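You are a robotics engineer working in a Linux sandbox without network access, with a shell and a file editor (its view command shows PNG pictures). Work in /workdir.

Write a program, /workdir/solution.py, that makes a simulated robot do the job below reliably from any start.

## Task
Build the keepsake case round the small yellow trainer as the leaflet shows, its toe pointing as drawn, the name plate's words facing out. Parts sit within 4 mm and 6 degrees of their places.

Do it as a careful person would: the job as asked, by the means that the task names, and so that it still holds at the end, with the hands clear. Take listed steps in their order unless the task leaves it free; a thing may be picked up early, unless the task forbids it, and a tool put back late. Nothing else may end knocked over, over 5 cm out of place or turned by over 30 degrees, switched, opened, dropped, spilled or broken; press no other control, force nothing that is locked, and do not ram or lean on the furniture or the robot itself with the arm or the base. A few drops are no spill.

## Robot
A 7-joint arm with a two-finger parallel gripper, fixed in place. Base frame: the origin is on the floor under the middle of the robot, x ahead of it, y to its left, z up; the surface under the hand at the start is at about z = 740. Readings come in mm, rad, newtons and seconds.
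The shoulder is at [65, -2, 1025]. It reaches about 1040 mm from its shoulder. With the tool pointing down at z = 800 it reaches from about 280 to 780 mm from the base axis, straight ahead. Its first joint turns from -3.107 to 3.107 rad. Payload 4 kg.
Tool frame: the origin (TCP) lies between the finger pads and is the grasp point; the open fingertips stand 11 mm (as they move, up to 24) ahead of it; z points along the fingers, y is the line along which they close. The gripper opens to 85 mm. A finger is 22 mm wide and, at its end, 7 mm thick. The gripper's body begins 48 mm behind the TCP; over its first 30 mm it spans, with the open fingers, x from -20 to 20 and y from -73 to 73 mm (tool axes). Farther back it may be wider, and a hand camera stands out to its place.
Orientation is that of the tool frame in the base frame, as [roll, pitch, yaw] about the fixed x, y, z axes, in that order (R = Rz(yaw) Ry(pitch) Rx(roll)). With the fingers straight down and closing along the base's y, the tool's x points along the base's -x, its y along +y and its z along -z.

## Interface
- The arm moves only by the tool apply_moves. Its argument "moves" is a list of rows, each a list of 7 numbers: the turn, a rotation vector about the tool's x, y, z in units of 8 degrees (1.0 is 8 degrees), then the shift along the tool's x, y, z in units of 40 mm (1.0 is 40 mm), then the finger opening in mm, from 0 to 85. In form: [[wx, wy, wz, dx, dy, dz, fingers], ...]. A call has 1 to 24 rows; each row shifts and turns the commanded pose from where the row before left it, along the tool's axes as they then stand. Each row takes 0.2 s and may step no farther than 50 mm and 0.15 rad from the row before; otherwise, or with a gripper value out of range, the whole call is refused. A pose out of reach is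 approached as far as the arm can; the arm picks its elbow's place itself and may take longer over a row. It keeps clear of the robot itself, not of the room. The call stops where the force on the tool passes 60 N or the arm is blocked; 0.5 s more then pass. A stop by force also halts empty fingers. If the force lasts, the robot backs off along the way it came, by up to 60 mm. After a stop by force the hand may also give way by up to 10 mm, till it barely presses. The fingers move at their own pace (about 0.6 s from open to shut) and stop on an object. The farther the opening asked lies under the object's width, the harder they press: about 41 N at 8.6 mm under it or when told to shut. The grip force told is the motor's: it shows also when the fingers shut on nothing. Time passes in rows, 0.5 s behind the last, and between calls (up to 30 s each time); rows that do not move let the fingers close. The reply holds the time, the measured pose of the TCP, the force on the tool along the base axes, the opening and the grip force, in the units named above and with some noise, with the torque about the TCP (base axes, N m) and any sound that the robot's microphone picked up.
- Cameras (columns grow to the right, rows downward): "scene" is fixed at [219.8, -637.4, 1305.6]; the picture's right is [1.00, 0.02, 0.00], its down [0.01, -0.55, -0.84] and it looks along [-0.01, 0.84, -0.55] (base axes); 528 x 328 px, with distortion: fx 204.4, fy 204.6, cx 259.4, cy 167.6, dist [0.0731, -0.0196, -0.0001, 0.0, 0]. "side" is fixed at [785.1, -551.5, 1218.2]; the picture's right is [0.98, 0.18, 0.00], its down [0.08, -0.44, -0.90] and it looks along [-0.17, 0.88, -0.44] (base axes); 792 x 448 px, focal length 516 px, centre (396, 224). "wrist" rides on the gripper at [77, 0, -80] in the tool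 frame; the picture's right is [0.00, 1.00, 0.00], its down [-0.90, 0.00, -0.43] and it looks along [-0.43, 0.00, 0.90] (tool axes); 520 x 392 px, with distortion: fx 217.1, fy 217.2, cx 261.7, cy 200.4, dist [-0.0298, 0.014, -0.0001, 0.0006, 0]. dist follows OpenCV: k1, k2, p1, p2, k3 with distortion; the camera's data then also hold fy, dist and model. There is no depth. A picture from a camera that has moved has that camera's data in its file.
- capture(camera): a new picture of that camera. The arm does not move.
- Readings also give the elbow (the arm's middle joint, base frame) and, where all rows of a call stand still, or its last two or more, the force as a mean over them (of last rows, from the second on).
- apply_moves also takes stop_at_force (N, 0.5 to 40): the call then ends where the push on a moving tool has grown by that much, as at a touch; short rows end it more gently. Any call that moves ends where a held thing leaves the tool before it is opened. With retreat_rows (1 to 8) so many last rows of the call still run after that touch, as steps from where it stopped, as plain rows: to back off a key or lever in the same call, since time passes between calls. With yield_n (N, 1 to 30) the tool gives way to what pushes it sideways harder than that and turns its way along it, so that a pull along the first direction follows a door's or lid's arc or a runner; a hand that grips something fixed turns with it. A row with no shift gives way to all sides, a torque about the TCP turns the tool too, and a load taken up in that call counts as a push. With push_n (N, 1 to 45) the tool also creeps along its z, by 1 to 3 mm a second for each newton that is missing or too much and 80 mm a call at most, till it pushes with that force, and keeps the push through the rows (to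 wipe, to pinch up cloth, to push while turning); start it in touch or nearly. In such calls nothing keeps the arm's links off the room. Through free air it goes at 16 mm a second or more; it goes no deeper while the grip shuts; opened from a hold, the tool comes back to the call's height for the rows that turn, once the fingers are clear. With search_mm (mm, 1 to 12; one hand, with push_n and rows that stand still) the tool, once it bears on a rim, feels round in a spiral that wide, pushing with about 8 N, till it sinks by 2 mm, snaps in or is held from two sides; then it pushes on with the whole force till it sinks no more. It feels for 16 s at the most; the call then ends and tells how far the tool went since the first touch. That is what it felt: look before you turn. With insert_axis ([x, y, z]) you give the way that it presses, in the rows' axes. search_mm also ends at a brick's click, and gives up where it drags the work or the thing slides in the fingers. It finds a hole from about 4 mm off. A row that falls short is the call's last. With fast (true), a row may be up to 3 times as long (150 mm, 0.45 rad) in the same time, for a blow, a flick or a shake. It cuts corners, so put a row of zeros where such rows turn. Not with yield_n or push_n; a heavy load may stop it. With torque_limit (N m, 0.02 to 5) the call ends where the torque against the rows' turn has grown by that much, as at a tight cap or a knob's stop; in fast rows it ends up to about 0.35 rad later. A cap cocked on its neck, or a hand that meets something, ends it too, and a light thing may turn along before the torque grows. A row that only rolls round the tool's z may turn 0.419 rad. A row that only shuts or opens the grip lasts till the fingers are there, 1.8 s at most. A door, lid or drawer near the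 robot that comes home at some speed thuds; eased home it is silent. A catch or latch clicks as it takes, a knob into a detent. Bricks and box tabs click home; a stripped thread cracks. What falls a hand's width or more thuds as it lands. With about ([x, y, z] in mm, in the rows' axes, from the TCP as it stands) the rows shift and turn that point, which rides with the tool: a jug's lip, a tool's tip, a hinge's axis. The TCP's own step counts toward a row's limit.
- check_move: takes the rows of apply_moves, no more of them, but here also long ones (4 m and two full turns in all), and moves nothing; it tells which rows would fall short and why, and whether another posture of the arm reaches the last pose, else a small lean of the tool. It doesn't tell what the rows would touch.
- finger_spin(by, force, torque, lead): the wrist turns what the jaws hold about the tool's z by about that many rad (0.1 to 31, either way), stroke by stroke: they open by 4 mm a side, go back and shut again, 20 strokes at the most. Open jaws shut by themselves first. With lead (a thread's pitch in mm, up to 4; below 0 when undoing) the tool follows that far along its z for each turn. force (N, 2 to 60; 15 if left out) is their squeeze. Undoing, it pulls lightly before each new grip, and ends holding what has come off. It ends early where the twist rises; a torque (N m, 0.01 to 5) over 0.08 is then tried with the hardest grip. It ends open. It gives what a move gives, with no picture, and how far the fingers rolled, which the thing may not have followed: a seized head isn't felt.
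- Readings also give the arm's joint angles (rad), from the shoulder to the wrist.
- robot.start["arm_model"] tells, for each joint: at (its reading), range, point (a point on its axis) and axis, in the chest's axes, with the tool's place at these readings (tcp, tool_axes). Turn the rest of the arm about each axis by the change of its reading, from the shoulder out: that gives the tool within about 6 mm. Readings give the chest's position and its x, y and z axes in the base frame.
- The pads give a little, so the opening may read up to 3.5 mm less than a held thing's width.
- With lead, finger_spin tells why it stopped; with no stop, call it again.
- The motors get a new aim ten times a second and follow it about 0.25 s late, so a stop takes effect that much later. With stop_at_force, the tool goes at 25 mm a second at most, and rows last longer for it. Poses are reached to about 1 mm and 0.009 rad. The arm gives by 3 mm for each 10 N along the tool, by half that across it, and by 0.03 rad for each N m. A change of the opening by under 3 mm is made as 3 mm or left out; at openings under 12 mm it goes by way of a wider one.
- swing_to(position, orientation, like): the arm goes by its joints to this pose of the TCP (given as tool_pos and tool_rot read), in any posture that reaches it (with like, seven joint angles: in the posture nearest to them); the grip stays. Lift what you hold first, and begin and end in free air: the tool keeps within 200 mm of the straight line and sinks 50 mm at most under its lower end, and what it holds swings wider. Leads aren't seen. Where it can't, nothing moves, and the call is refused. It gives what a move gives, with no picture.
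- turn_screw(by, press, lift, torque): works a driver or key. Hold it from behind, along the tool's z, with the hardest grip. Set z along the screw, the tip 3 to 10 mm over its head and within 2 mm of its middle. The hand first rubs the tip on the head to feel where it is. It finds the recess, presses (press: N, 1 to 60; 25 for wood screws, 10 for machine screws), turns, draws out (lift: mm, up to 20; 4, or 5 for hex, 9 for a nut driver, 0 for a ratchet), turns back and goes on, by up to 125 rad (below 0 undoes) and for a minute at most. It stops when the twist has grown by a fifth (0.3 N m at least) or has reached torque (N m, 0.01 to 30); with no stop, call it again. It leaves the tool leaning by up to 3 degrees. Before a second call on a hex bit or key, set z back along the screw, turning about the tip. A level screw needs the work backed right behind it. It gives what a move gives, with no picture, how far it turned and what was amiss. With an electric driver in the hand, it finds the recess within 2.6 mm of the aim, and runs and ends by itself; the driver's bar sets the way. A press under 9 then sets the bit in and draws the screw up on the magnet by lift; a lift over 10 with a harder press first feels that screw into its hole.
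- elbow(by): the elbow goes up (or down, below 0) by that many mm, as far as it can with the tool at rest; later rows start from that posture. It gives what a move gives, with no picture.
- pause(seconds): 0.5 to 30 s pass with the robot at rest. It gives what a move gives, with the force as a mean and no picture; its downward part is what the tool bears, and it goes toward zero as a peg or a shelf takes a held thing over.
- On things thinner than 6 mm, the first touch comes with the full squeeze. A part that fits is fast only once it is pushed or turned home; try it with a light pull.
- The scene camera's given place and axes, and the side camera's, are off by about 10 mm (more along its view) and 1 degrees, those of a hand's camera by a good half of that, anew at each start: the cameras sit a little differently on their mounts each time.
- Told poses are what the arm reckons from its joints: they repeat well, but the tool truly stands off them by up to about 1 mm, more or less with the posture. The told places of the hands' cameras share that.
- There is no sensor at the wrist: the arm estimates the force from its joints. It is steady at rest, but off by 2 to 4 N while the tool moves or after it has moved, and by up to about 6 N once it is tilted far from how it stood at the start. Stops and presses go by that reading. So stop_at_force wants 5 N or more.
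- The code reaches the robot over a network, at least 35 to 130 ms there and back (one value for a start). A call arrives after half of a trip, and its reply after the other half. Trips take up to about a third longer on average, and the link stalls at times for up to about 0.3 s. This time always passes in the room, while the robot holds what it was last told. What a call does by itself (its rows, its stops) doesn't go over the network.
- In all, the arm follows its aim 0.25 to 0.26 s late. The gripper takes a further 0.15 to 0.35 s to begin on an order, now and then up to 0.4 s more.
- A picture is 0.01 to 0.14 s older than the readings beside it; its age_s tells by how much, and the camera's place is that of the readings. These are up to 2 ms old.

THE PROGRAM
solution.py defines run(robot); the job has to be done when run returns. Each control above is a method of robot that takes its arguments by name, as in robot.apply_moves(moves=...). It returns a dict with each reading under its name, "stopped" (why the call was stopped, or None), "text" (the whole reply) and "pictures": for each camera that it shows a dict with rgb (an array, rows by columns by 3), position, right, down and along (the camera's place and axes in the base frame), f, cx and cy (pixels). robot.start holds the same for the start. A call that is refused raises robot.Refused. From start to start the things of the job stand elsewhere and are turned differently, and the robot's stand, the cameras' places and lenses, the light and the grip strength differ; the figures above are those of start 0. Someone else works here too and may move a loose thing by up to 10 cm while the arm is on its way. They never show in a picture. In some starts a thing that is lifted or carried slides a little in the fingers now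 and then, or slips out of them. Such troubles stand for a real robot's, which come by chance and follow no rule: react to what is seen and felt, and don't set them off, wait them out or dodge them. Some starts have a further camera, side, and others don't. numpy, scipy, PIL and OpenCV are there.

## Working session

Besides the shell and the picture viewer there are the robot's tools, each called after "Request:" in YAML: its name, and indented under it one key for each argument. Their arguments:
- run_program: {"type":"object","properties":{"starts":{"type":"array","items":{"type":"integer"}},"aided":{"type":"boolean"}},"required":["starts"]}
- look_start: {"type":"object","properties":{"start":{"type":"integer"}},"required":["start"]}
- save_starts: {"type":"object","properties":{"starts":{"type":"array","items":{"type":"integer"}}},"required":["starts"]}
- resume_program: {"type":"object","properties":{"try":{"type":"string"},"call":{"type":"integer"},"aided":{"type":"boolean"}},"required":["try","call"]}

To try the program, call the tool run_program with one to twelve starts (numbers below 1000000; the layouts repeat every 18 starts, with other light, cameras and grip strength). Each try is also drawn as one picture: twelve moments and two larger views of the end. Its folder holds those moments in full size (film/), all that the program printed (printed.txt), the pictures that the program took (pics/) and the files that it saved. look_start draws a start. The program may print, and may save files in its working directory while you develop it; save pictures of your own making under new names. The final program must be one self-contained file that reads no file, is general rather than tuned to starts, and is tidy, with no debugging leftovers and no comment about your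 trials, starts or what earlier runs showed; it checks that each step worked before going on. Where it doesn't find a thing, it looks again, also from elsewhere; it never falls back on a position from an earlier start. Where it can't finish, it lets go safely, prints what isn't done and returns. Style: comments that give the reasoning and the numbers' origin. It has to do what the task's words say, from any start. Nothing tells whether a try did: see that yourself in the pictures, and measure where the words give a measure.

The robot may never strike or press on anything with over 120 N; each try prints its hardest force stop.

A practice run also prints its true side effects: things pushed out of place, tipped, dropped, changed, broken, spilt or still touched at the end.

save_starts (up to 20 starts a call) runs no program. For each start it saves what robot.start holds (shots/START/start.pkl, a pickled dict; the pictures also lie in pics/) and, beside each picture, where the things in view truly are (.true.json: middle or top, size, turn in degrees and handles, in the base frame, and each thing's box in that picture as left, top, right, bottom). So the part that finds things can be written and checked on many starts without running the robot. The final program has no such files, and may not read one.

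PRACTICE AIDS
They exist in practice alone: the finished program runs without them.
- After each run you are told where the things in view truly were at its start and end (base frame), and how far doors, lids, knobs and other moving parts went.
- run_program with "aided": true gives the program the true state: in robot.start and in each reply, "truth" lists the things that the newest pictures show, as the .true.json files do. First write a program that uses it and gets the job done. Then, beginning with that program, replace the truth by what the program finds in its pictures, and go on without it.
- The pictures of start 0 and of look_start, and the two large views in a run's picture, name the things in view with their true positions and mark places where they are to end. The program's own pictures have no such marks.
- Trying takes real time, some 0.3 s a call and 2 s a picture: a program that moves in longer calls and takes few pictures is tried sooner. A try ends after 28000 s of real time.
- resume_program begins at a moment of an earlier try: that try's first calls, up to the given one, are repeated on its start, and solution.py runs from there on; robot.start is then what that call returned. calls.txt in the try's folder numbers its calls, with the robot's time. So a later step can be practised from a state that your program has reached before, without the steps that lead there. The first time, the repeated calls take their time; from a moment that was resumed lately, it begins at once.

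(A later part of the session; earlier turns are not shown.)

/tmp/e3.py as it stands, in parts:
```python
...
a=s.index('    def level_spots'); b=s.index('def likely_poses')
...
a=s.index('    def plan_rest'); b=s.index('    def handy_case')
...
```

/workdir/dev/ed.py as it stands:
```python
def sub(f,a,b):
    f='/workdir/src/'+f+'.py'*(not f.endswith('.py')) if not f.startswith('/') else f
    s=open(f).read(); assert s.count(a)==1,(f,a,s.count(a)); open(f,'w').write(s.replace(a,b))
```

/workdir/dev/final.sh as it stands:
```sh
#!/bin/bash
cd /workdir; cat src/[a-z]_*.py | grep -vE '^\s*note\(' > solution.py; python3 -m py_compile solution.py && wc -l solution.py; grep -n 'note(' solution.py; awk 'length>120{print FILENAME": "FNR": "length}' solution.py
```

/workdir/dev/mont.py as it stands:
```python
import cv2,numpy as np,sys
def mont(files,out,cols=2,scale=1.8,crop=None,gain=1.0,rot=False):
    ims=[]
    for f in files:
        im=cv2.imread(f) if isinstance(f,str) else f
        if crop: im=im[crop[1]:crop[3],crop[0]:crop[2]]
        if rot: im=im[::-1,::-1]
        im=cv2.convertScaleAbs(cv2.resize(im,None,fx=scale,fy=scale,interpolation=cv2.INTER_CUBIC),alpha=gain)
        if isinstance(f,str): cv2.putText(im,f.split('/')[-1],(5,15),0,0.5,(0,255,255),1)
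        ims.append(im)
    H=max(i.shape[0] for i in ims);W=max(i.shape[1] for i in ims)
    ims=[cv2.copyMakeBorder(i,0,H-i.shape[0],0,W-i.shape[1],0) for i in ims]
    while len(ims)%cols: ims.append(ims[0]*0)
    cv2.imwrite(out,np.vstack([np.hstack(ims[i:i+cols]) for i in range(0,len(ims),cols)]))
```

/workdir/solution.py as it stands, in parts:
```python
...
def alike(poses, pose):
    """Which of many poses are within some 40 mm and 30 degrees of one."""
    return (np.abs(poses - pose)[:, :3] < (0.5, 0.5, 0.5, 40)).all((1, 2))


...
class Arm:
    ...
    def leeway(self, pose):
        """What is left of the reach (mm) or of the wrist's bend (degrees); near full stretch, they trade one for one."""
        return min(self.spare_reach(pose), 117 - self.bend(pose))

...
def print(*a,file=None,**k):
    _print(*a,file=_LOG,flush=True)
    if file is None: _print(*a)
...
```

```bash
cd /workdir; for r in 51 2 5; do grep -E 'placed|felt|hover|PERT' runs/045_start$r/log.txt | sed -E 's/\{sup ([0-9./]*) n[0-9]+ d [^T]*/\1 /' | cut -c1-170; echo; done
```

```text
 125.1 v10 hover: name plate believed TRUE-EST[0.5 0.0 -0.2 yaw 0.0 tilt 0]
 131.8 v10 felt: name plate [0 0] -0.1 [-0.8 -1.2  7.8]
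PERTURB -7.5
 142.7 v11 placed: name plate 0.86/0.86 TRUE-EST[0.7 0.2 0.1 yaw 0.0 tilt 8]} [ 0.07  3.26 -0.19 -5.86 -0.   -0.03]
 149.7 v12 placed: name plate 0.89/0.89 TRUE-EST[0.8 0.3 0.2 yaw 0.1 tilt 8]} [ 0.47  3.29 -0.21 -6.23  0.   -0.09]
 197.7 v15 hover: name plate believed TRUE-EST[-0.0 -0.1 -0.3 yaw -0.1 tilt 1]
 204.4 v15 felt: name plate [0 0] 0.2 [-1.2 -2.1  7. ]
 212.1 v16 placed: name plate 0.92/0.92 TRUE-EST[0.5 0.7 -0.1 yaw -0.0 tilt 0]} [-0.01 -0.13  0.11  0.68 -0.   -0.06]
 264.8 v19 hover: name plate believed TRUE-EST[-0.4 0.1 -0.8 yaw 0.2 tilt 1]
 270.1 v19 felt: name plate [0 0] 8.3 [-1.3 -0.4  3.2]
 276.6 v19 felt: name plate [ 0 -6] 8.3 [-1.2 -2.5  3.8]
 281.4 v19 felt: name plate [0. 0.] 8.0 [-0.1 -1.7  3.1]
 287.3 v19 felt: name plate [0.  0.7] 0.0 [-1.2 -0.8  7.9]
PERTURB 7.5
 298.2 v20 placed: name plate 0.97/0.97 TRUE-EST[0.4 0.1 -0.1 yaw -0.1 tilt 8]} [-0.36 -3.64 -0.06  6.8  -0.    0.15]
 305.1 v21 placed: name plate 0.96/0.96 TRUE-EST[0.6 0.2 0.0 yaw -0.3 tilt 8]} [-0.27 -3.76 -0.17  7.11 -0.    0.21]
 354.5 v24 hover: name plate believed TRUE-EST[0.7 0.8 -0.5 yaw -0.1 tilt 2]
 361.2 v24 felt: name plate [0 0] 0.4 [-1.  -3.7  6.2]
 368.2 v25 placed: name plate 0.91/0.91 TRUE-EST[0.3 -0.0 -0.0 yaw -0.1 tilt 6]} [-0.27  2.47 -0.02 -4.09 -0.    0.04]
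 375.2 v26 placed: name plate 0.95/0.95 TRUE-EST[0.1 -0.0 -0.1 yaw -0.1 tilt 6]} [-0.39  2.61  0.07 -4.78  0.    0.03]
 423.3 v29 hover: name plate believed TRUE-EST[0.0 0.0 -0.3 yaw 0.2 tilt 2]
 428.6 v29 felt: name plate [0 0] 8.4 [0.6 0.  3.3]
 435.1 v29 felt: name plate [ 0 -6] 8.5 [-2.  -2.   2.4]
 440.1 v29 felt: name plate [0. 0.] 7.3 [-2.7 -1.4  1.1]
 446.2 v29 felt: name plate [0.  0.7] -0.1 [-2.1 -0.7  6.6]
 453.9 v30 placed: name plate 0.90/0.90 TRUE-EST[0.9 -0.1 -0.1 yaw 0.0 tilt 0]} [-0.13 -0.38  0.13  0.99 -0.   -0.01]

 125.5 v10 hover: name plate believed TRUE-EST[0.6 0.3 -0.7 yaw 0.2 tilt 0]
 132.2 v10 felt: name plate [0 0] 0.5 [ 1.2 -1.3  7.1]
PERTURB -7.5
 142.9 v11 placed: name plate 1.00/1.00 TRUE-EST[0.0 0.6 0.2 yaw 0.2 tilt 8]} [ 0.46  3.61 -0.21 -6.55 -0.   -0.03]
 149.9 v12 placed: name plate 0.97/0.97 TRUE-EST[-0.6 0.5 0.3 yaw 0.2 tilt 8]} [ 0.46  3.37 -0.35 -6.4   0.    0.01]
 189.0 v15 hover: name plate believed TRUE-EST[0.2 0.4 -0.1 yaw 0.3 tilt 1]
 194.7 v15 felt: name plate [0 0] 8.8 [-1.3 -1.3  3.9]
 201.4 v15 felt: name plate [ 0 -6] 8.8 [1.6 0.1 1.9]
 206.3 v15 felt: name plate [0. 0.] 8.0 [-0.1 -0.6  1.3]
 212.3 v15 felt: name plate [0.  0.7] -0.4 [-1.1 -1.4  5.7]
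 220.7 v16 placed: name plate 0.94/0.94 TRUE-EST[-0.1 0.1 -0.1 yaw 0.1 tilt 0]} [ 0.3  -0.44  0.06  1.03  0.    0.01]
 257.4 v19 hover: name plate believed TRUE-EST[-0.1 -0.0 -0.1 yaw -0.1 tilt 1]
 264.0 v19 felt: name plate [0 0] 0.1 [ 0.  -1.2  5.8]
PERTURB -7.5
 274.5 v20 placed: name plate 0.98/0.98 TRUE-EST[0.3 0.3 0.1 yaw 0.3 tilt 8]} [-0.07  3.64 -0.18 -6.55  0.    0.03]
 281.3 v21 placed: name plate 0.95/0.95 TRUE-EST[-0.6 0.4 0.0 yaw 0.3 tilt 8]} [ 0.79  3.7  -0.09 -6.93 -0.   -0.04]
 320.5 v24 hover: name plate believed TRUE-EST[-0.5 0.5 -0.3 yaw 0.4 tilt 1]
 327.0 v24 felt: name plate [0 0] 0.6 [ 0.4 -1.7  6.1]
 335.1 v25 placed: name plate 0.94/0.94 TRUE-EST[-0.7 0.7 -0.0 yaw 0.4 tilt 0]} [ 0.07 -0.19  0.01  0.48 -0.   -0.16]

 127.0 v10 hover: name plate believed TRUE-EST[-0.2 0.1 -0.3 yaw -0.2 tilt 0]
 133.7 v10 felt: name plate [0 0] 0.6 [ 0.5 -0.4  3.7]
PERTURB -7.5
 145.0 v11 placed: name plate 1.00/1.00 TRUE-EST[-0.3 -0.4 0.0 yaw -0.1 tilt 8]} [-0.05  3.54 -0.17 -6.88  0.   -0.03]
 152.0 v12 placed: name plate 0.96/0.96 TRUE-EST[0.5 -0.3 -0.1 yaw -0.1 tilt 8]} [-0.69  3.64 -0.06 -7.07 -0.    0.02]
 200.2 v15 hover: name plate believed TRUE-EST[-0.5 -0.8 -0.6 yaw -0.2 tilt 0]
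 206.9 v15 felt: name plate [0 0] 0.1 [0.9 0.6 2.9]
 215.1 v16 placed: name plate 0.80/0.80 TRUE-EST[0.0 0.1 -0.0 yaw -0.1 tilt 0]} [-0.44 -0.47  0.04  1.1  -0.   -0.07]
 258.4 v19 hover: name plate believed TRUE-EST[-0.4 -0.3 -0.1 yaw 0.1 tilt 0]
 263.9 v19 felt: name plate [0 0] 8.3 [ 0.2  0.5 -0.7]
 271.2 v19 felt: name plate [ 0 -6] 8.2 [-1.1  0.5 -1.2]
 276.6 v19 felt: name plate [0. 0.] 8.1 [-0.1  0.3 -3.5]
 282.6 v19 felt: name plate [0.  0.7] -0.0 [ 0.7 -1.3  3. ]
PERTURB -7.5
 293.3 v20 placed: name plate 1.00/1.00 TRUE-EST[-0.2 -0.4 0.1 yaw -0.1 tilt 8]} [-0.19  3.51 -0.22 -7.18 -0.   -0.01]
 300.2 v21 placed: name plate 0.98/0.98 TRUE-EST[0.1 -0.3 -0.1 yaw -0.2 tilt 8]} [-0.62  3.63 -0.1  -7.32 -0.    0.06]
 348.7 v24 hover: name plate believed TRUE-EST[-0.2 -0.4 -1.0 yaw -0.1 tilt 2]
 355.6 v24 felt: name plate [0 0] 0.9 [-0.1 -0.1  2.9]
 364.4 v25 placed: name plate 0.89/0.89 TRUE-EST[-0.1 0.9 -0.1 yaw -0.3 tilt 0]} [-0.56  0.12  0.06  0.24  0.    0.17]
```

```bash
cd /workdir
bash dev/final.sh
```

```text
2191 solution.py
solution.py: 258: 121
```

```bash
cd /workdir; python3 - <<'EOF'
exec(open('dev/ed.py').read())
sub('b_arm','''"""What is left of the reach (mm) or of the wrist's bend (degrees); near full stretch, they trade one for one."""''','''"""What is left of the reach (mm) or of the wrist's bend (degrees); near full stretch, the two are alike."""''')
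EOF
bash dev/final.sh; cp solution.py dev/final_046.py; cp -r src src_v15; python3 - <<'EOF'
import ast,builtins
src=open('/workdir/solution.py').read(); t=ast.parse(src)
# crude undefined-name and unused-definition check
defs={n.name for n in ast.walk(t) if isinstance(n,(ast.FunctionDef,ast.ClassDef))}
stores={n.id for n in ast.walk(t) if isinstance(n,ast.Name) and isinstance(n.ctx,ast.Store)}|{a.arg for n in ast.walk(t) if isinstance(n,ast.arguments) for a in n.args+n.kwonlyargs+[x for x in (n.vararg,n.kwarg) if x]}|{n.name for n in ast.walk(t) if isinstance(n,ast.ExceptHandler)}
imps={a.asname or a.name for n in ast.walk(t) if isinstance(n,(ast.Import,ast.ImportFrom)) for a in n.names}
loads={n.id for n in ast.walk(t) if isinstance(n,ast.Name) and isinstance(n.ctx,ast.Load)}; attrs={n.attr for n in ast.walk(t) if isinstance(n,ast.Attribute) and isinstance(n.ctx,ast.Load)}
print('undefined',loads-defs-stores-imps-set(dir(builtins)))
print('unused defs',defs-loads-attrs); print('unused names',stores-loads-attrs)
print('unused attrs',{n.attr for n in ast.walk(t) if isinstance(n,ast.Attribute) and isinstance(n.ctx,ast.Store)}-attrs)
EOF
```

```text
2191 solution.py
undefined set()
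unused defs {'__call__', '__add__', 'run'}
unused names {None, '_'}
unused attrs set()
```

Request:
run_program:
  starts: [132,133,134,135,136,137,138,139,140,141]
  aided: false

```text
start 132: the program ran to its end; ended at 359 s after 123 calls; force stops 0; side effects: kc post0 on the floor; picture: runs/046_start132/film.png
truly, at the start (base frame, mm): oak case base middle [563.0, 262.0, 750.0], turned 55.0 degrees; case back wall middle [317.0, 520.0, 809.0], turned 45.0 degrees; grooved post middle [632.0, 79.0, 809.0], turned -45.0 degrees; grooved post middle [674.0, 37.0, 809.0], turned -45.0 degrees; small yellow trainer middle [745.0, 149.0, 785.0], turned 45.0 degrees; short pane middle [367.0, 373.0, 799.0], turned 45.0 degrees; short pane middle [465.0, 473.0, 799.0], turned 45.0 degrees; long pane middle [366.0, 472.0, 799.0], turned 45.0 degrees; name plate middle [615.0, 20.0, 764.0], turned -45.0 degrees; oak case lid middle [837.0, -66.0, 765.0], turned 18.0 degrees; pane rack middle [367.0, 471.0, 753.0], turned -45.0 degrees
truly, at the end (base frame, mm): oak case base middle [563.0, 262.0, 750.0], turned 55.0 degrees; case back wall middle [514.0, 297.0, 805.0], turned 55.0 degrees; grooved post middle [719.0, 127.0, 9.0], turned 161.0 degrees; grooved post middle [674.0, 37.0, 809.0], turned -45.0 degrees; small yellow trainer middle [745.0, 149.0, 785.0], turned 45.0 degrees; short pane middle [367.0, 373.0, 799.0], turned 45.0 degrees; short pane middle [465.0, 473.0, 799.0], turned 45.0 degrees; long pane middle [366.0, 472.0, 799.0], turned 45.0 degrees; name plate middle [616.0, 20.0, 764.0], turned -45.0 degrees; oak case lid middle [837.0, -66.0, 765.0], turned 18.0 degrees; leaflet middle [715.0, 533.0, 873.0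], turned -49.0 degrees; case lid board middle [759.0, 58.0, 752.0], turned -45.0 degrees
Trouble with the left post: the left post slipped out of the fingers.
Stopped: the left post is not to be found. Not in place: left post, right post, trainer, left pane, right pane, long pane, name plate, lid.

start 133: the program ran to its end; ended at 627 s after 311 calls; force stops 0; side effects: none; picture: runs/046_start133/film.png
truly, at the start (base frame, mm): oak case base middle [597.0, 330.0, 750.0], turned -135.0 degrees; case back wall middle [353.0, 561.0, 809.0], turned 44.0 degrees; grooved post middle [650.0, 114.0, 809.0], turned -49.0 degrees; grooved post middle [690.0, 69.0, 809.0], turned -49.0 degrees; small yellow trainer middle [769.0, 176.0, 785.0], turned 41.0 degrees; short pane middle [398.0, 413.0, 799.0], turned 44.0 degrees; short pane middle [499.0, 510.0, 799.0], turned 44.0 degrees; long pane middle [400.0, 512.0, 799.0], turned 44.0 degrees; name plate middle [630.0, 57.0, 764.0], turned -49.0 degrees; oak case lid middle [817.0, 36.0, 767.0], turned 41.0 degrees; pane rack middle [402.0, 511.0, 753.0], turned -46.0 degrees
truly, at the end (base frame, mm): oak case base middle [594.0, 327.0, 750.0], turned -112.0 degrees; case back wall middle [650.0, 304.0, 804.0], turned -112.0 degrees; grooved post middle [601.0, 447.0, 804.0], turned -112.0 degrees; grooved post middle [515.0, 238.0, 804.0], turned -22.0 degrees; small yellow trainer middle [605.0, 323.0, 797.0], turned -112.0 degrees; short pane middle [647.0, 428.0, 810.0], turned -22.0 degrees; short pane middle [562.0, 219.0, 810.0], turned -22.0 degrees; long pane middle [558.0, 342.0, 810.0], turned 68.0 degrees; name plate middle [534.0, 352.0, 767.0], turned -112.0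 degrees; oak case lid middle [604.0, 323.0, 870.0], turned 68.0 degrees; pane rack middle [402.0, 511.0, 753.0], turned -46.0 degrees; leaflet middle [834.0, 507.0, 873.0], turned -42.0 degrees; case lid board middle [776.0, 84.0, 752.0], turned -49.0 degrees
The case is built.

start 134: the program ran to its end; ended at 673 s after 333 calls; force stops 0; side effects: none; picture: runs/046_start134/film.png
truly, at the start (base frame, mm): oak case base middle [607.0, 282.0, 750.0], turned 70.0 degrees; case back wall middle [360.0, 518.0, 809.0], turned 56.0 degrees; grooved post middle [705.0, 70.0, 809.0], turned -46.0 degrees; grooved post middle [747.0, 27.0, 809.0], turned -46.0 degrees; small yellow trainer middle [820.0, 138.0, 785.0], turned 44.0 degrees; short pane middle [434.0, 383.0, 799.0], turned 56.0 degrees; short pane middle [513.0, 498.0, 799.0], turned 56.0 degrees; long pane middle [416.0, 480.0, 799.0], turned 56.0 degrees; name plate middle [688.0, 12.0, 764.0], turned -46.0 degrees; oak case lid middle [952.0, -16.0, 767.0], turned -62.0 degrees; case lid board middle [832.0, 47.0, 752.0], turned -46.0 degrees; pane rack middle [418.0, 479.0, 753.0], turned -34.0 degrees
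truly, at the end (base frame, mm): oak case base middle [571.0, 263.0, 750.0], turned 71.0 degrees; case back wall middle [514.0, 283.0, 804.0], turned 71.0 degrees; grooved post middle [571.0, 144.0, 804.0], turned 71.0 degrees; grooved post middle [646.0, 357.0, 804.0], turned 161.0 degrees; small yellow trainer middle [562.0, 266.0, 797.0], turned 70.0 degrees; short pane middle [524.0, 161.0, 810.0], turned -19.0 degrees; short pane middle [598.0, 374.0, 810.0], turned -19.0 degrees; long pane middle [609.0, 250.0, 810.0], turned 71.0 degrees; name plate middle [633.0, 242.0, 767.0], turned 71.0 degrees; oak case lid middle [562.0, 267.0, 870.0], turned -110.0 degrees; pane rack middle [418.0, 479.0, 753.0], turned -34.0 degrees; case lid board middle [832.0, 47.0, 752.0], turned -46.0 degrees; leaflet middle [924.0, 417.0, 873.0], turned -31.0 degrees
The case is built.

start 135: the program ran to its end; ended at 608 s after 286 calls; force stops 0; side effects: none; picture: runs/046_start135/film.png
truly, at the start (base frame, mm): oak case base middle [434.0, 272.0, 750.0], turned -132.0 degrees; case back wall middle [231.0, 480.0, 809.0], turned 42.0 degrees; grooved post middle [539.0, 14.0, 809.0], turned -38.0 degrees; grooved post middle [586.0, -22.0, 809.0], turned -38.0 degrees; small yellow trainer middle [643.0, 98.0, 785.0], turned 52.0 degrees; short pane middle [271.0, 331.0, 799.0], turned 42.0 degrees; short pane middle [375.0, 424.0, 799.0], turned 42.0 degrees; long pane middle [276.0, 430.0, 799.0], turned 42.0 degrees; name plate middle [530.0, -46.0, 764.0], turned -38.0 degrees; oak case lid middle [777.0, -58.0, 767.0], turned -33.0 degrees; case lid board middle [668.0, 10.0, 752.0], turned -38.0 degrees
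truly, at the end (base frame, mm): oak case base middle [434.0, 272.0, 750.0], turned -132.0 degrees; case back wall middle [479.0, 232.0, 804.0], turned -132.0 degrees; grooved post middle [480.0, 383.0, 804.0], turned -132.0 degrees; grooved post middle [329.0, 215.0, 804.0], turned -42.0 degrees; small yellow trainer middle [443.0, 266.0, 797.0], turned -132.0 degrees; short pane middle [518.0, 349.0, 810.0], turned -42.0 degrees; short pane middle [366.0, 182.0, 810.0], turned -42.0 degrees; long pane middle [404.0, 298.0, 810.0], turned 48.0 degrees; name plate middle [385.0, 316.0, 767.0], turned -132.0 degrees; oak case lid middle [443.0, 266.0, 870.0], turned 48.0 degrees; pane rack middle [277.0, 428.0, 753.0], turned -48.0 degrees; leaflet middle [701.0, 394.0, 873.0], turned -44.0 degrees; case lid board middle [668.0, 10.0, 752.0], turned -38.0 degrees
The case is built.

start 136: the program ran to its end; ended at 615 s after 310 calls; force stops 0; side effects: none; picture: runs/046_start136/film.png
truly, at the start (base frame, mm): oak case base middle [515.0, 301.0, 750.0], turned -152.0 degrees; case back wall middle [267.0, 556.0, 809.0], turned 46.0 degrees; grooved post middle [592.0, 132.0, 809.0], turned -42.0 degrees; grooved post middle [636.0, 92.0, 809.0], turned -42.0 degrees; small yellow trainer middle [702.0, 208.0, 785.0], turned 48.0 degrees; short pane middle [319.0, 410.0, 799.0], turned 46.0 degrees; short pane middle [416.0, 511.0, 799.0], turned 46.0 degrees; long pane middle [317.0, 509.0, 799.0], turned 46.0 degrees; name plate middle [578.0, 73.0, 764.0], turned -42.0 degrees; oak case lid middle [865.0, 72.0, 767.0], turned -14.0 degrees; pane rack middle [318.0, 508.0, 753.0], turned -44.0 degrees
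truly, at the end (base frame, mm): oak case base middle [515.0, 301.0, 750.0], turned -152.0 degrees; case back wall middle [544.0, 248.0, 804.0], turned -152.0 degrees; grooved post middle [597.0, 389.0, 804.0], turned -152.0 degrees; grooved post middle [397.0, 283.0, 804.0], turned -63.0 degrees; small yellow trainer middle [520.0, 294.0, 797.0], turned -152.0 degrees; short pane middle [620.0, 346.0, 810.0], turned 118.0 degrees; short pane middle [421.0, 240.0, 810.0], turned 118.0 degrees; long pane middle [497.0, 336.0, 810.0], turned 28.0 degrees; name plate middle [484.0, 359.0, 767.0], turned -152.0 degrees; oak case lid middle [521.0, 293.0, 870.0], turned 28.0 degrees; case lid board middle [720.0, 118.0, 752.0], turned -42.0 degrees; leaflet middle [742.0, 497.0, 873.0], turned -48.0 degrees; pane rack middle [318.0, 508.0, 753.0], turned -44.0 degrees
The case is built.

start 137: the program ran to its end; ended at 681 s after 320 calls; force stops 0; side effects: none; picture: runs/046_start137/film.png
truly, at the start (base frame, mm): oak case base middle [336.0, 259.0, 750.0], turned 46.0 degrees; case back wall middle [162.0, 521.0, 809.0], turned 43.0 degrees; grooved post middle [485.0, 66.0, 809.0], turned -43.0 degrees; grooved post middle [529.0, 25.0, 809.0], turned -43.0 degrees; small yellow trainer middle [596.0, 140.0, 785.0], turned 47.0 degrees; short pane middle [206.0, 373.0, 799.0], turned 43.0 degrees; short pane middle [308.0, 468.0, 799.0], turned 43.0 degrees; long pane middle [209.0, 472.0, 799.0], turned 43.0 degrees; name plate middle [471.0, 7.0, 764.0], turned -43.0 degrees; oak case lid middle [740.0, -17.0, 767.0], turned 147.0 degrees; case lid board middle [613.0, 50.0, 752.0], turned -43.0 degrees
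truly, at the end (base frame, mm): oak case base middle [336.0, 259.0, 750.0], turned 46.0 degrees; case back wall middle [292.0, 301.0, 804.0], turned 46.0 degrees; grooved post middle [286.0, 150.0, 804.0], turned 46.0 degrees; grooved post middle [443.0, 313.0, 804.0], turned 135.0 degrees; small yellow trainer middle [328.0, 265.0, 797.0], turned 46.0 degrees; short pane middle [250.0, 185.0, 810.0], turned -44.0 degrees; short pane middle [407.0, 348.0, 810.0], turned -44.0 degrees; long pane middle [365.0, 232.0, 810.0], turned 46.0 degrees; name plate middle [384.0, 213.0, 767.0], turned 46.0 degrees; oak case lid middle [329.0, 267.0, 870.0], turned -134.0 degrees; pane rack middle [210.0, 470.0, 753.0], turned -47.0 degrees; leaflet middle [602.0, 508.0, 873.0], turned -49.0 degrees; case lid board middle [613.0, 50.0, 752.0], turned -43.0 degrees
Trouble with the trainer: the trainer is no longer where it was seen.
The case is built.

start 138: the program ran to its end; ended at 634 s after 285 calls; force stops 0; side effects: none; picture: runs/046_start138/film.png
truly, at the start (base frame, mm): oak case base middle [500.0, 302.0, 750.0], turned 48.0 degrees; case back wall middle [246.0, 567.0, 809.0], turned 45.0 degrees; grooved post middle [594.0, 128.0, 809.0], turned -50.0 degrees; grooved post middle [633.0, 82.0, 809.0], turned -50.0 degrees; small yellow trainer middle [714.0, 187.0, 785.0], turned 40.0 degrees; short pane middle [294.0, 420.0, 799.0], turned 45.0 degrees; short pane middle [393.0, 519.0, 799.0], turned 45.0 degrees; long pane middle [294.0, 519.0, 799.0], turned 45.0 degrees; name plate middle [573.0, 71.0, 764.0], turned -50.0 degrees; oak case lid middle [795.0, -21.0, 767.0], turned -46.0 degrees; case lid board middle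 [719.0, 95.0, 752.0], turned -50.0 degrees
truly, at the end (base frame, mm): oak case base middle [500.0, 302.0, 750.0], turned 48.0 degrees; case back wall middle [455.0, 342.0, 804.0], turned 48.0 degrees; grooved post middle [454.0, 191.0, 804.0], turned 49.0 degrees; grooved post middle [605.0, 360.0, 804.0], turned 138.0 degrees; small yellow trainer middle [493.0, 309.0, 797.0], turned 48.0 degrees; short pane middle [417.0, 224.0, 810.0], turned -42.0 degrees; short pane middle [568.0, 393.0, 810.0], turned -42.0 degrees; long pane middle [530.0, 276.0, 810.0], turned 48.0 degrees; name plate middle [550.0, 258.0, 767.0], turned 48.0 degrees; oak case lid middle [492.0, 308.0, 870.0], turned 48.0 degrees; pane rack middle [295.0, 518.0, 753.0], turned -45.0 degrees; leaflet middle [692.0, 570.0, 873.0], turned -43.0 degrees; case lid board middle [719.0, 95.0, 752.0], turned -50.0 degrees
The case is built.

start 139: the program ran to its end; ended at 1705 s after 746 calls; force stops 0; side effects: none; picture: runs/046_start139/film.png
truly, at the start (base frame, mm): oak case base middle [461.0, 404.0, 750.0], turned -51.0 degrees; case back wall middle [231.0, 684.0, 809.0], turned 36.0 degrees; grooved post middle [548.0, 217.0, 809.0], turned -43.0 degrees; grooved post middle [592.0, 176.0, 809.0], turned -43.0 degrees; small yellow trainer middle [659.0, 291.0, 785.0], turned 47.0 degrees; short pane middle [255.0, 531.0, 799.0], turned 36.0 degrees; short pane middle [368.0, 613.0, 799.0], turned 36.0 degrees; long pane middle [271.0, 629.0, 799.0], turned 36.0 degrees; name plate middle [534.0, 158.0, 764.0], turned -43.0 degrees; oak case lid middle [819.0, 144.0, 764.0], turned -94.0 degrees; case lid board middle [676.0, 201.0, 752.0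], turned -43.0 degrees
truly, at the end (base frame, mm): oak case base middle [461.0, 404.0, 750.0], turned -51.0 degrees; case back wall middle [508.0, 442.0, 804.0], turned -51.0 degrees; grooved post middle [359.0, 467.0, 804.0], turned -51.0 degrees; grooved post middle [502.0, 292.0, 804.0], turned 39.0 degrees; small yellow trainer middle [471.0, 412.0, 797.0], turned -51.0 degrees; short pane middle [398.0, 498.0, 810.0], turned 39.0 degrees; short pane middle [540.0, 324.0, 810.0], turned 39.0 degrees; long pane middle [431.0, 379.0, 810.0], turned 129.0 degrees; name plate middle [410.0, 363.0, 767.0], turned -51.0 degrees; oak case lid middle [470.0, 411.0, 870.0], turned -51.0 degrees; pane rack middle [272.0, 627.0, 753.0], turned -54.0 degrees; case lid board middle [676.0, 201.0, 752.0], turned -43.0 degrees; leaflet middle [706.0, 627.0, 873.0], turned -54.0 degrees
Trouble with the left post: the left post does not go in.
Trouble with the left post: the left post does not go in.
Trouble with the left post: the left post does not go in.
Trouble with the left post: the left post slipped out of the fingers.
Trouble with the left post: the left post slipped out of the fingers.
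The case is built.

start 140: the program ran to its end; ended at 620 s after 291 calls; force stops 0; side effects: none; picture: runs/046_start140/film.png
truly, at the start (base frame, mm): oak case base middle [487.0, 189.0, 750.0], turned 40.0 degrees; case back wall middle [250.0, 453.0, 809.0], turned 42.0 degrees; grooved post middle [565.0, 8.0, 809.0], turned -49.0 degrees; grooved post middle [605.0, -37.0, 809.0], turned -49.0 degrees; small yellow trainer middle [684.0, 71.0, 785.0], turned 41.0 degrees; short pane middle [290.0, 303.0, 799.0], turned 42.0 degrees; short pane middle [394.0, 397.0, 799.0], turned 42.0 degrees; long pane middle [295.0, 402.0, 799.0], turned 42.0 degrees; name plate middle [546.0, -50.0, 764.0], turned -49.0 degrees; oak case lid middle [783.0, -80.0, 767.0], turned -149.0 degrees; case lid board middle [691.0, -21.0, 752.0], turned -49.0 degrees
truly, at the end (base frame, mm): oak case base middle [487.0, 189.0, 750.0], turned 40.0 degrees; case back wall middle [448.0, 235.0, 804.0], turned 40.0 degrees; grooved post middle [425.0, 86.0, 804.0], turned 40.0 degrees; grooved post middle [599.0, 231.0, 804.0], turned 130.0 degrees; small yellow trainer middle [480.0, 197.0, 797.0], turned 40.0 degrees; short pane middle [393.0, 125.0, 810.0], turned -50.0 degrees; short pane middle [566.0, 270.0, 810.0], turned -50.0 degrees; long pane middle [512.0, 159.0, 810.0], turned 40.0 degrees; name plate middle [529.0, 139.0, 767.0], turned 40.0 degrees; oak case lid middle [480.0, 196.0, 870.0], turned -140.0 degrees; pane rack middle [297.0, 401.0, 753.0], turned -48.0 degrees; leaflet middle [725.0, 351.0, 873.0], turned -45.0 degrees; case lid board middle [691.0, -21.0, 752.0], turned -49.0 degrees
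The case is built.

start 141: the program ran to its end; ended at 614 s after 285 calls; force stops 0; side effects: none; picture: runs/046_start141/film.png
truly, at the start (base frame, mm): oak case base middle [413.0, 326.0, 750.0], turned -114.0 degrees; case back wall middle [165.0, 571.0, 809.0], turned 51.0 degrees; grooved post middle [481.0, 155.0, 809.0], turned -45.0 degrees; grooved post middle [524.0, 113.0, 809.0], turned -45.0 degrees; small yellow trainer middle [595.0, 225.0, 785.0], turned 45.0 degrees; short pane middle [229.0, 430.0, 799.0], turned 51.0 degrees; short pane middle [317.0, 539.0, 799.0], turned 51.0 degrees; long pane middle [218.0, 528.0, 799.0], turned 51.0 degrees; name plate middle [465.0, 97.0, 764.0], turned -45.0 degrees; oak case lid middle [690.0, 57.0, 767.0], turned -120.0 degrees; pane rack middle [220.0, 527.0, 753.0], turned -39.0 degrees
truly, at the end (base frame, mm): oak case base middle [414.0, 327.0, 750.0], turned -114.0 degrees; case back wall middle [469.0, 302.0, 804.0], turned -114.0 degrees; grooved post middle [424.0, 446.0, 804.0], turned -113.0 degrees; grooved post middle [332.0, 240.0, 804.0], turned -23.0 degrees; small yellow trainer middle [423.0, 323.0, 797.0], turned -114.0 degrees; short pane middle [470.0, 426.0, 810.0], turned -24.0 degrees; short pane middle [378.0, 219.0, 810.0], turned -24.0 degrees; long pane middle [378.0, 343.0, 810.0], turned 66.0 degrees; name plate middle [354.0, 354.0, 767.0], turned -114.0 degrees; oak case lid middle [424.0, 322.0, 870.0], turned -114.0 degrees; pane rack middle [220.0, 527.0, 753.0], turned -39.0 degrees; leaflet middle [639.0, 537.0, 873.0], turned -37.0 degrees; case lid board middle [609.0, 134.0, 752.0], turned -45.0 degrees
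The case is built.
```

```bash
cd /workdir; ls runs/046_start133 runs/046_start133/film | head -40; cat > dev/check.py <<'EOF'
import numpy as np
# base, wall, left post, right post, trainer, panes (2), long pane, plate, lid: x, y, z, yaw (true, at the end)
E={133:[(594,327,750,-112),(650,304,804,-112),(601,447,804,-112),(515,238,804,-22),(605,323,797,-112),(647,428,810,-22),(562,219,810,-22),(558,342,810,68),(534,352,767,-112),(604,323,870,68)],
134:[(571,263,750,71),(514,283,804,71),(571,144,804,71),(646,357,804,161),(562,266,797,70),(524,161,810,-19),(598,374,810,-19),(609,250,810,71),(633,242,767,71),(562,267,870,-110)],
135:[(434,272,750,-132),(479,232,804,-132),(480,383,804,-132),(329,215,804,-42),(443,266,797,-132),(518,349,810,-42),(366,182,810,-42),(404,298,810,48),(385,316,767,-132),(443,266,870,48)],
136:[(515,301,750,-152),(544,248,804,-152),(597,389,804,-152),(397,283,804,-63),(520,294,797,-152),(620,346,810,118),(421,240,810,118),(497,336,810,28),(484,359,767,-152),(521,293,870,28)],
137:[(336,259,750,46),(292,301,804,46),(286,150,804,46),(443,313,804,135),(328,265,797,46),(250,185,810,-44),(407,348,810,-44),(365,232,810,46),(384,213,767,46),(329,267,870,-134)],
138:[(500,302,750,48),(455,342,804,48),(454,191,804,49),(605,360,804,138),(493,309,797,48),(417,224,810,-42),(568,393,810,-42),(530,276,810,48),(550,258,767,48),(492,308,870,48)],
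139:[(461,404,750,-51),(508,442,804,-51),(359,467,804,-51),(502,292,804,39),(471,412,797,-51),(398,498,810,39),(540,324,810,39),(431,379,810,129),(410,363,767,-51),(470,411,870,-51)],
140:[(487,189,750,40),(448,235,804,40),(425,86,804,40),(599,231,804,130),(480,197,797,40),(393,125,810,-50),(566,270,810,-50),(512,159,810,40),(529,139,767,40),(480,196,870,-140)],
141:[(414,327,750,-114),(469,302,804,-114),(424,446,804,-113),(332,240,804,-23),(423,323,797,-114),(470,426,810,-24),(378,219,810,-24),(378,343,810,66),(354,354,767,-114),(424,322,870,-114)]}
W=[(0,50,804,0,360),(-113,-50,804,0,360),(113,-50,804,90,360),(0,0,797,0,360),(-113,0,810,90,180),(113,0,810,90,180),(0,-50,810,0,180),(0,-76.25,767,0,360),(0,0,870,0,180)]
for k,L in E.items():
    b=L[0]; a=np.radians(b[3]); R=np.array([[np.cos(a),-np.sin(a)],[np.sin(a),np.cos(a)]]); o=b[:2]+R@(0,10.6)
    d=[np.linalg.norm(np.r_[(np.array(p[:2])-o)@R-w[:2],p[2]-w[2]]) for p,w in zip(L[1:],W)]
    y=[abs((p[3]-b[3]-w[3]+w[4]/2)%w[4]-w[4]/2) for p,w in zip(L[1:],W)]
    print(k,np.round(d,1),'worst turn',max(y))
EOF
python3 dev/check.py; cat dev/rp.py | head -40; cat dev/sheet.py
```

```text
runs/046_start133:
calls.txt
film
film.png
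pics
printed.txt
solution.py

runs/046_start133/film:
00_0s.png
01_44s.png
02_82s.png
03_108s.png
04_143s.png
05_183s.png
06_216s.png
07_268s.png
08_339s.png
09_423s.png
10_526s.png
11_627s.png
133 [0.4 1.3 1.  1.2 0.9 0.9 0.6 1.  0.2] worst turn 0.0
134 [0.4 0.8 1.  1.1 1.4 0.7 0.8 0.4 1.2] worst turn 1.0
135 [0.6 0.7 0.6 1.6 0.5 1.1 0.8 0.2 1.6] worst turn 0.0
136 [0.7 0.7 0.4 2.4 1.3 1.6 0.5 0.2 1.7] worst turn 1.0
137 [0.4 0.4 0.2 1.4 0.1 0.4 0.8 0.9 0.9] worst turn 1.0
138 [0.6 0.7 0.4 0.9 1.2 0.3 0.8 1.2 1.1] worst turn 1.0
139 [0.2 0.3 0.8 2.2 0.5 1.2 0.7 0.3 0.8] worst turn 0.0
140 [0.4 0.8 0.5 0.2 0.8 0.8 0.4 0.4 1.1] worst turn 0.0
141 [0.5 0.3 0.2 0.8 0.4 0.5 0.  0.3 0.8] worst turn 1.0
# offline replay of a final-build run from its pictures
import sys,os,glob,json,pickle,re,time
os.chdir('/tmp')
exec(''.join(open(f).read() for f in sorted(glob.glob('/workdir/src/[a-z]_*.py'))))
exec(open('/workdir/dev/mont.py').read())
np.set_printoptions(precision=2,suppress=True,linewidth=220)
QUIET=[False]
def note(tag,*a):
    if QUIET[0]: return
    out=[]
    for x in a:
        if isinstance(x,Thing): out.append(x.name)
        elif isinstance(x,Fit): out.append('{sup %.2f/%.2f n%d d %s}'%(x.support,x.weakest,len(x.hits),np.round(x.change[:6],1)))
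        else: out.append('%.1f'%x if isinstance(x,float) else str(x))
    print('  v%d %s:'%(J.k-1,tag),*out)
class Fake:
    def __init__(s,k): s.start=pickle.load(open(f'/workdir/shots/{k if os.path.exists(f"/workdir/shots/{k}") else k%18}/start.pkl','rb'))
class Done(Exception): pass
def recorded(run):
    f0=Fake(0); M=told_mount(f0.start['pictures']['wrist'],Arm(f0).pose); out=[]
    k=run.split('start')[1]
    if os.path.exists(f'/workdir/shots/{k}/start.pkl'):
        f0.start=pickle.load(open(f'/workdir/shots/{k}/start.pkl','rb')); M=told_mount(f0.start['pictures']['wrist'],Arm(f0).pose)
    for f in sorted(glob.glob(f'/workdir/runs/{run}/pics/*_wrist.json'))[1:]:
        p=json.load(open(f)); p['rgb']=cv2.imread(f[:-4]+'png')[...,::-1].copy()
        out.append((int(os.path.basename(f)[:3]),p,told_mount(p,np.eye(4))@inv(M)))
    return out
class Replay(Job):
    def __init__(s,run,until=None):
        global J; J=s
        super().__init__(Fake(int(run.split('start')[1]))); s.R=recorded(run); s.k=0; s.V=[]; s.until=until; a=s.arm; a.reading=dict(a.reading,stopped=None); s.cur=None; s.states=[]
        def go(p): a.aim=p; a.reading.update(tool_pos=p[:3,3],tool_rot=Rotation.from_matrix(p[:3,:3]).as_euler('xyz'))
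        s.go=go
        a.line=lambda *p,**k: go(p[-1]) if p else None
        def fingers_(o): a.opening=o; w=s.cur.grip.width if s.cur and s.cur.grip else 0; a.reading['finger_gap']=max(o,w)
        a.fingers=fingers_; a.rest_a_moment=lambda:None
    def travel(s,goal): s.go(goal)
    def grasp(s,part,views): s.cur=part; super().grasp(part,views)
    def seat(s,part,place,entry):
        if s.k<len(s.R) and s.R[s.k][0]-s.R[s.k-1][0]>34: raise Trouble('does not go in (replay)')
exec(open('/workdir/dev/rp.py').read())
def sheet(run,ks,out,cols=3,scale=1):
    R=recorded(run); ims=[]
    for k in ks:
        im=R[k][1]['rgb'][...,::-1].copy(); cv2.putText(im,'v%d c%d'%(k,R[k][0]),(5,385),0,0.6,(0,255,255),2); ims.append(im); print(k,R[k][0],R[k][2][:3,3].round(),round(180-tilt_of(R[k][2])),round(yaw_of(R[k][2])))
    mont(ims,out,cols=cols,scale=scale)
if sys.argv[1:]: sheet(sys.argv[1],[int(k) for k in sys.argv[2:]],'/tmp/m.png')
```

View /workdir/runs/046_start139/film.png

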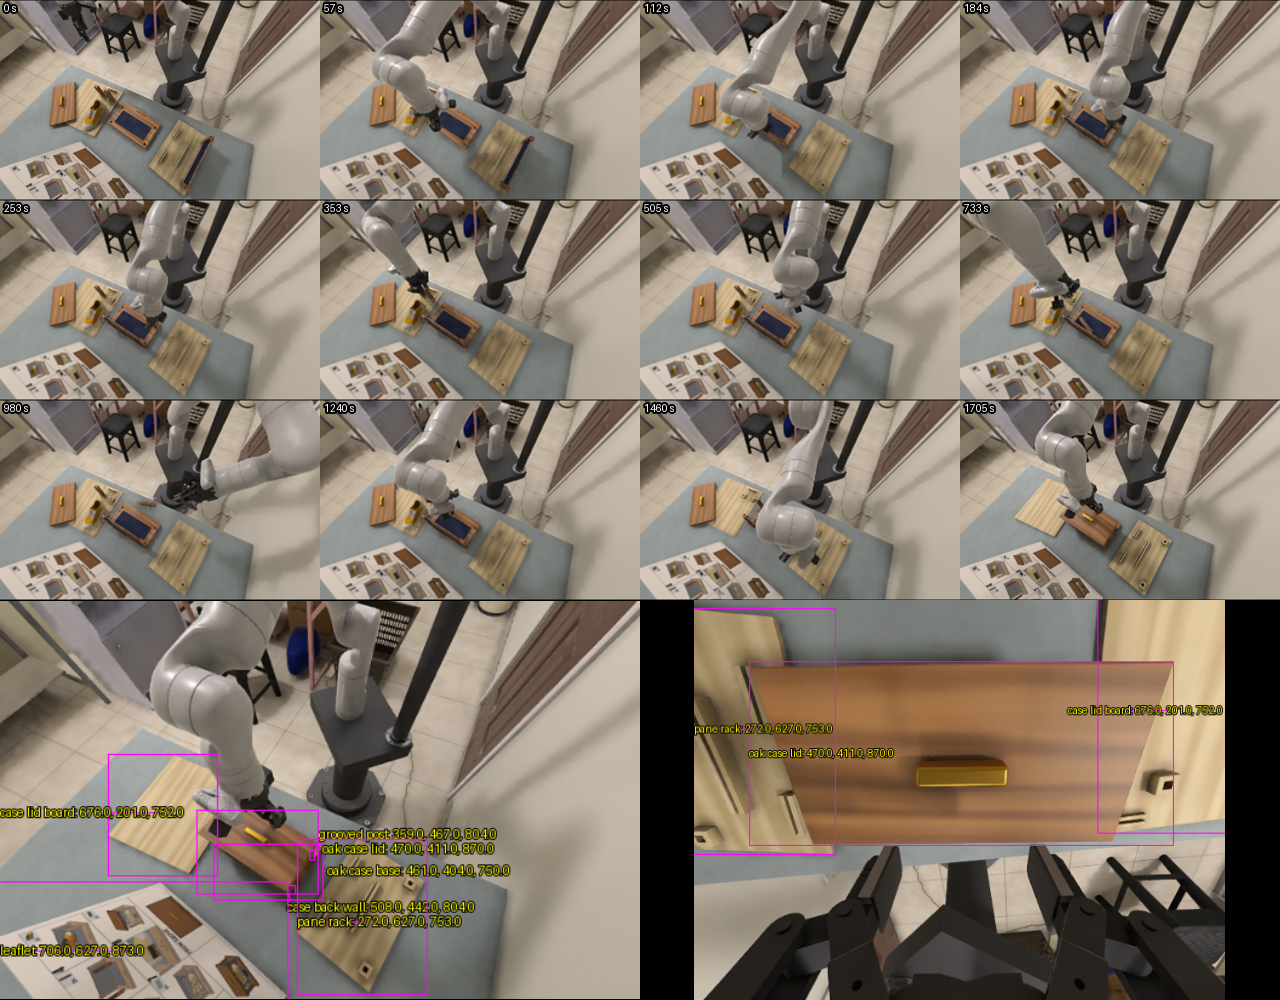

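View /workdir/runs/046_start132/film.png

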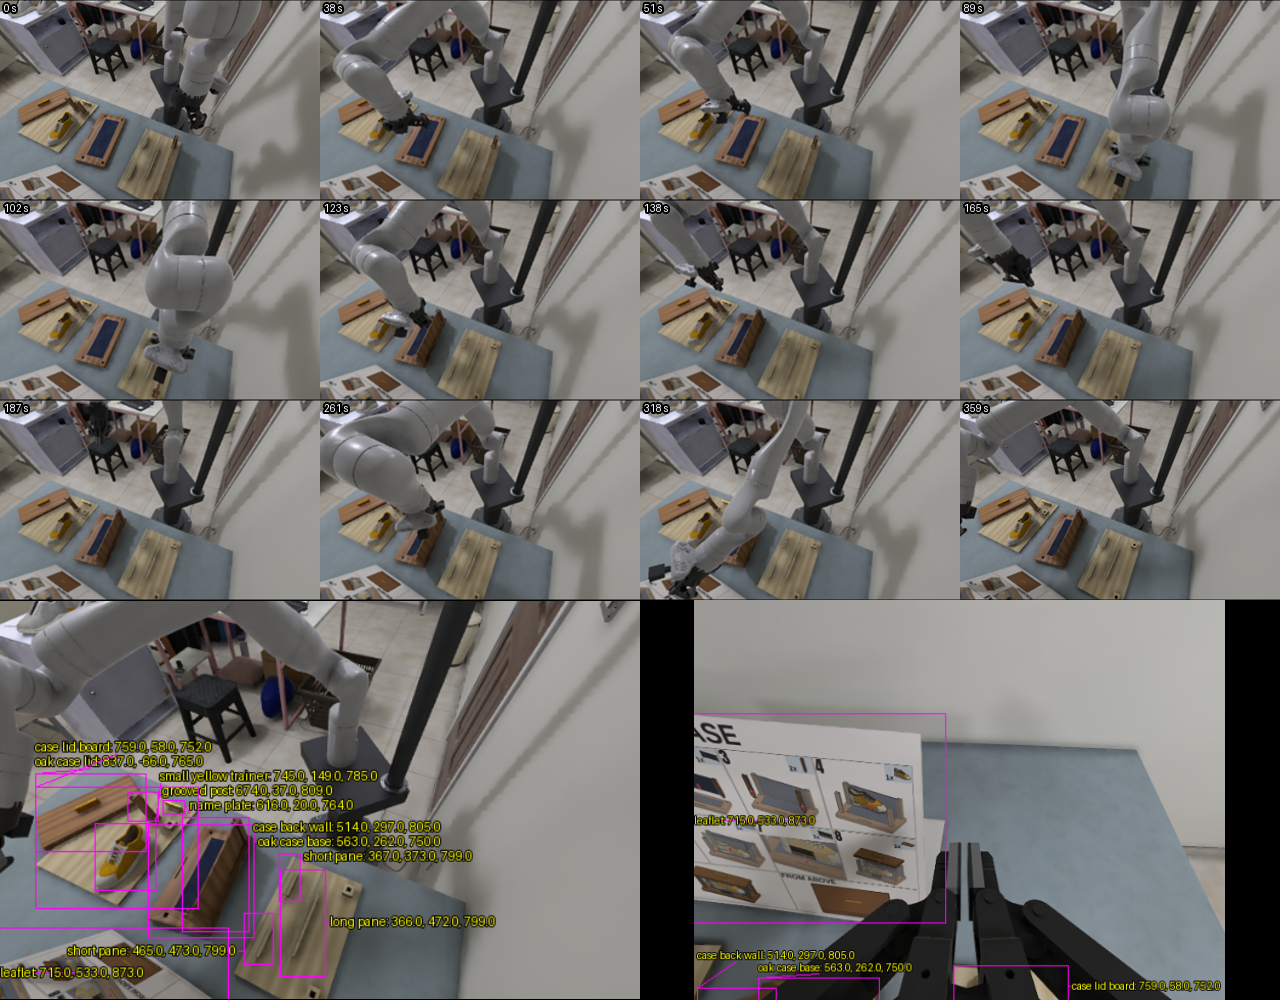

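```bash
cd /workdir; ls runs/046_start139/pics | grep wrist.png | sed 's/_wrist.png//' | tr '\n' ' '; echo; sed -n 75,200p runs/046_start139/calls.txt | cut -c1-200 | head -130
```

```text
000 004 007 011 014 018 022 026 030 036 043 055 067 080 083 089 100 110 117 123 130 136 143 149 160 162 205 269 273 277 281 285 288 294 297 324 328 333 336 340 343 348 351 373 376 381 385 388 391 396 400 421 425 428 431 434 437 440 462 467 474 478 481 484 490 493 519 522 528 531 534 539 544 549 562 572 583 586 592 601 611 614 617 622 632 634 644 647 652 661 673 677 682 691 703 706 711 721 733 736 741 750 761 764 767 770 773 776 779 784 793 795 804 
75 163.9 s pause
76 165.9 s apply_moves
77 168.4 s apply_moves
78 171.3 s swing_to
79 176.8 s apply_moves
80 177.9 s pause
81 177.9 s capture
82 178.9 s apply_moves
83 180.0 s pause
84 183.5 s apply_moves
85 185.1 s apply_moves
86 186.0 s apply_moves
87 187.1 s pause
88 189.2 s apply_moves
89 190.3 s pause
90 190.3 s capture
91 191.1 s apply_moves
92 192.3 s apply_moves
93 193.3 s pause
94 195.3 s apply_moves
95 196.4 s pause
96 196.4 s capture
97 197.2 s apply_moves
98 198.0 s apply_moves
99 199.0 s pause
100 200.8 s apply_moves
101 201.9 s pause
102 201.9 s capture
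103 202.7 s apply_moves
104 203.7 s apply_moves
105 204.7 s pause
106 206.6 s apply_moves
107 207.6 s pause
108 207.7 s capture
109 208.5 s apply_moves
110 209.3 s apply_moves
111 210.4 s pause
112 212.1 s apply_moves
113 213.2 s pause
114 213.2 s capture
115 214.0 s apply_moves
116 214.9 s apply_moves
117 216.0 s pause
118 218.0 s apply_moves
119 219.1 s pause
120 219.1 s capture
121 219.9 s apply_moves
122 220.7 s apply_moves
123 221.7 s pause
124 223.5 s apply_moves
125 224.6 s pause
126 224.6 s capture
127 225.4 s apply_moves
128 226.1 s apply_moves
129 227.2 s pause
130 229.0 s apply_moves
131 232.0 s apply_moves
132 232.8 s swing_to
133 238.4 s apply_moves
134 239.4 s pause
135 239.5 s capture
136 240.6 s pause
137 240.6 s capture
138 241.6 s apply_moves
139 242.7 s pause
140 245.8 s apply_moves
141 247.4 s apply_moves
142 248.3 s apply_moves
143 249.4 s pause
144 253.0 s apply_moves
145 254.0 s apply_moves
146 254.9 s apply_moves
147 256.2 s pause
148 258.4 s apply_moves
149 259.3 s apply_moves
150 260.1 s apply_moves
151 261.1 s pause
152 263.0 s apply_moves
153 264.0 s apply_moves
154 264.8 s apply_moves
155 265.8 s pause
156 267.8 s apply_moves
157 268.8 s apply_moves
158 269.5 s apply_moves
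159 270.6 s pause
160 272.5 s apply_moves
161 273.5 s apply_moves
162 274.5 s apply_moves
163 275.5 s pause
164 277.6 s apply_moves
165 278.4 s apply_moves
166 279.1 s apply_moves
167 280.2 s pause
168 282.2 s apply_moves
169 283.2 s apply_moves
170 284.1 s apply_moves
171 285.2 s pause
172 287.5 s apply_moves
173 291.9 s apply_moves
174 299.5 s swing_to
175 300.6 s pause
176 300.6 s capture
177 306.2 s swing_to
178 310.5 s apply_moves
179 312.9 s apply_moves
180 313.9 s pause
181 317.1 s apply_moves
182 318.7 s apply_moves
183 320.5 s apply_moves
184 321.7 s apply_moves
185 322.7 s pause
186 326.3 s apply_moves
187 327.8 s apply_moves
188 329.0 s apply_moves
189 329.9 s apply_moves
190 331.0 s pause
191 332.9 s apply_moves
192 334.5 s apply_moves
193 335.7 s apply_moves
194 336.5 s apply_moves
195 337.5 s pause
196 339.5 s apply_moves
197 341.2 s apply_moves
198 342.3 s apply_moves
199 343.4 s apply_moves
200 344.5 s pause
```

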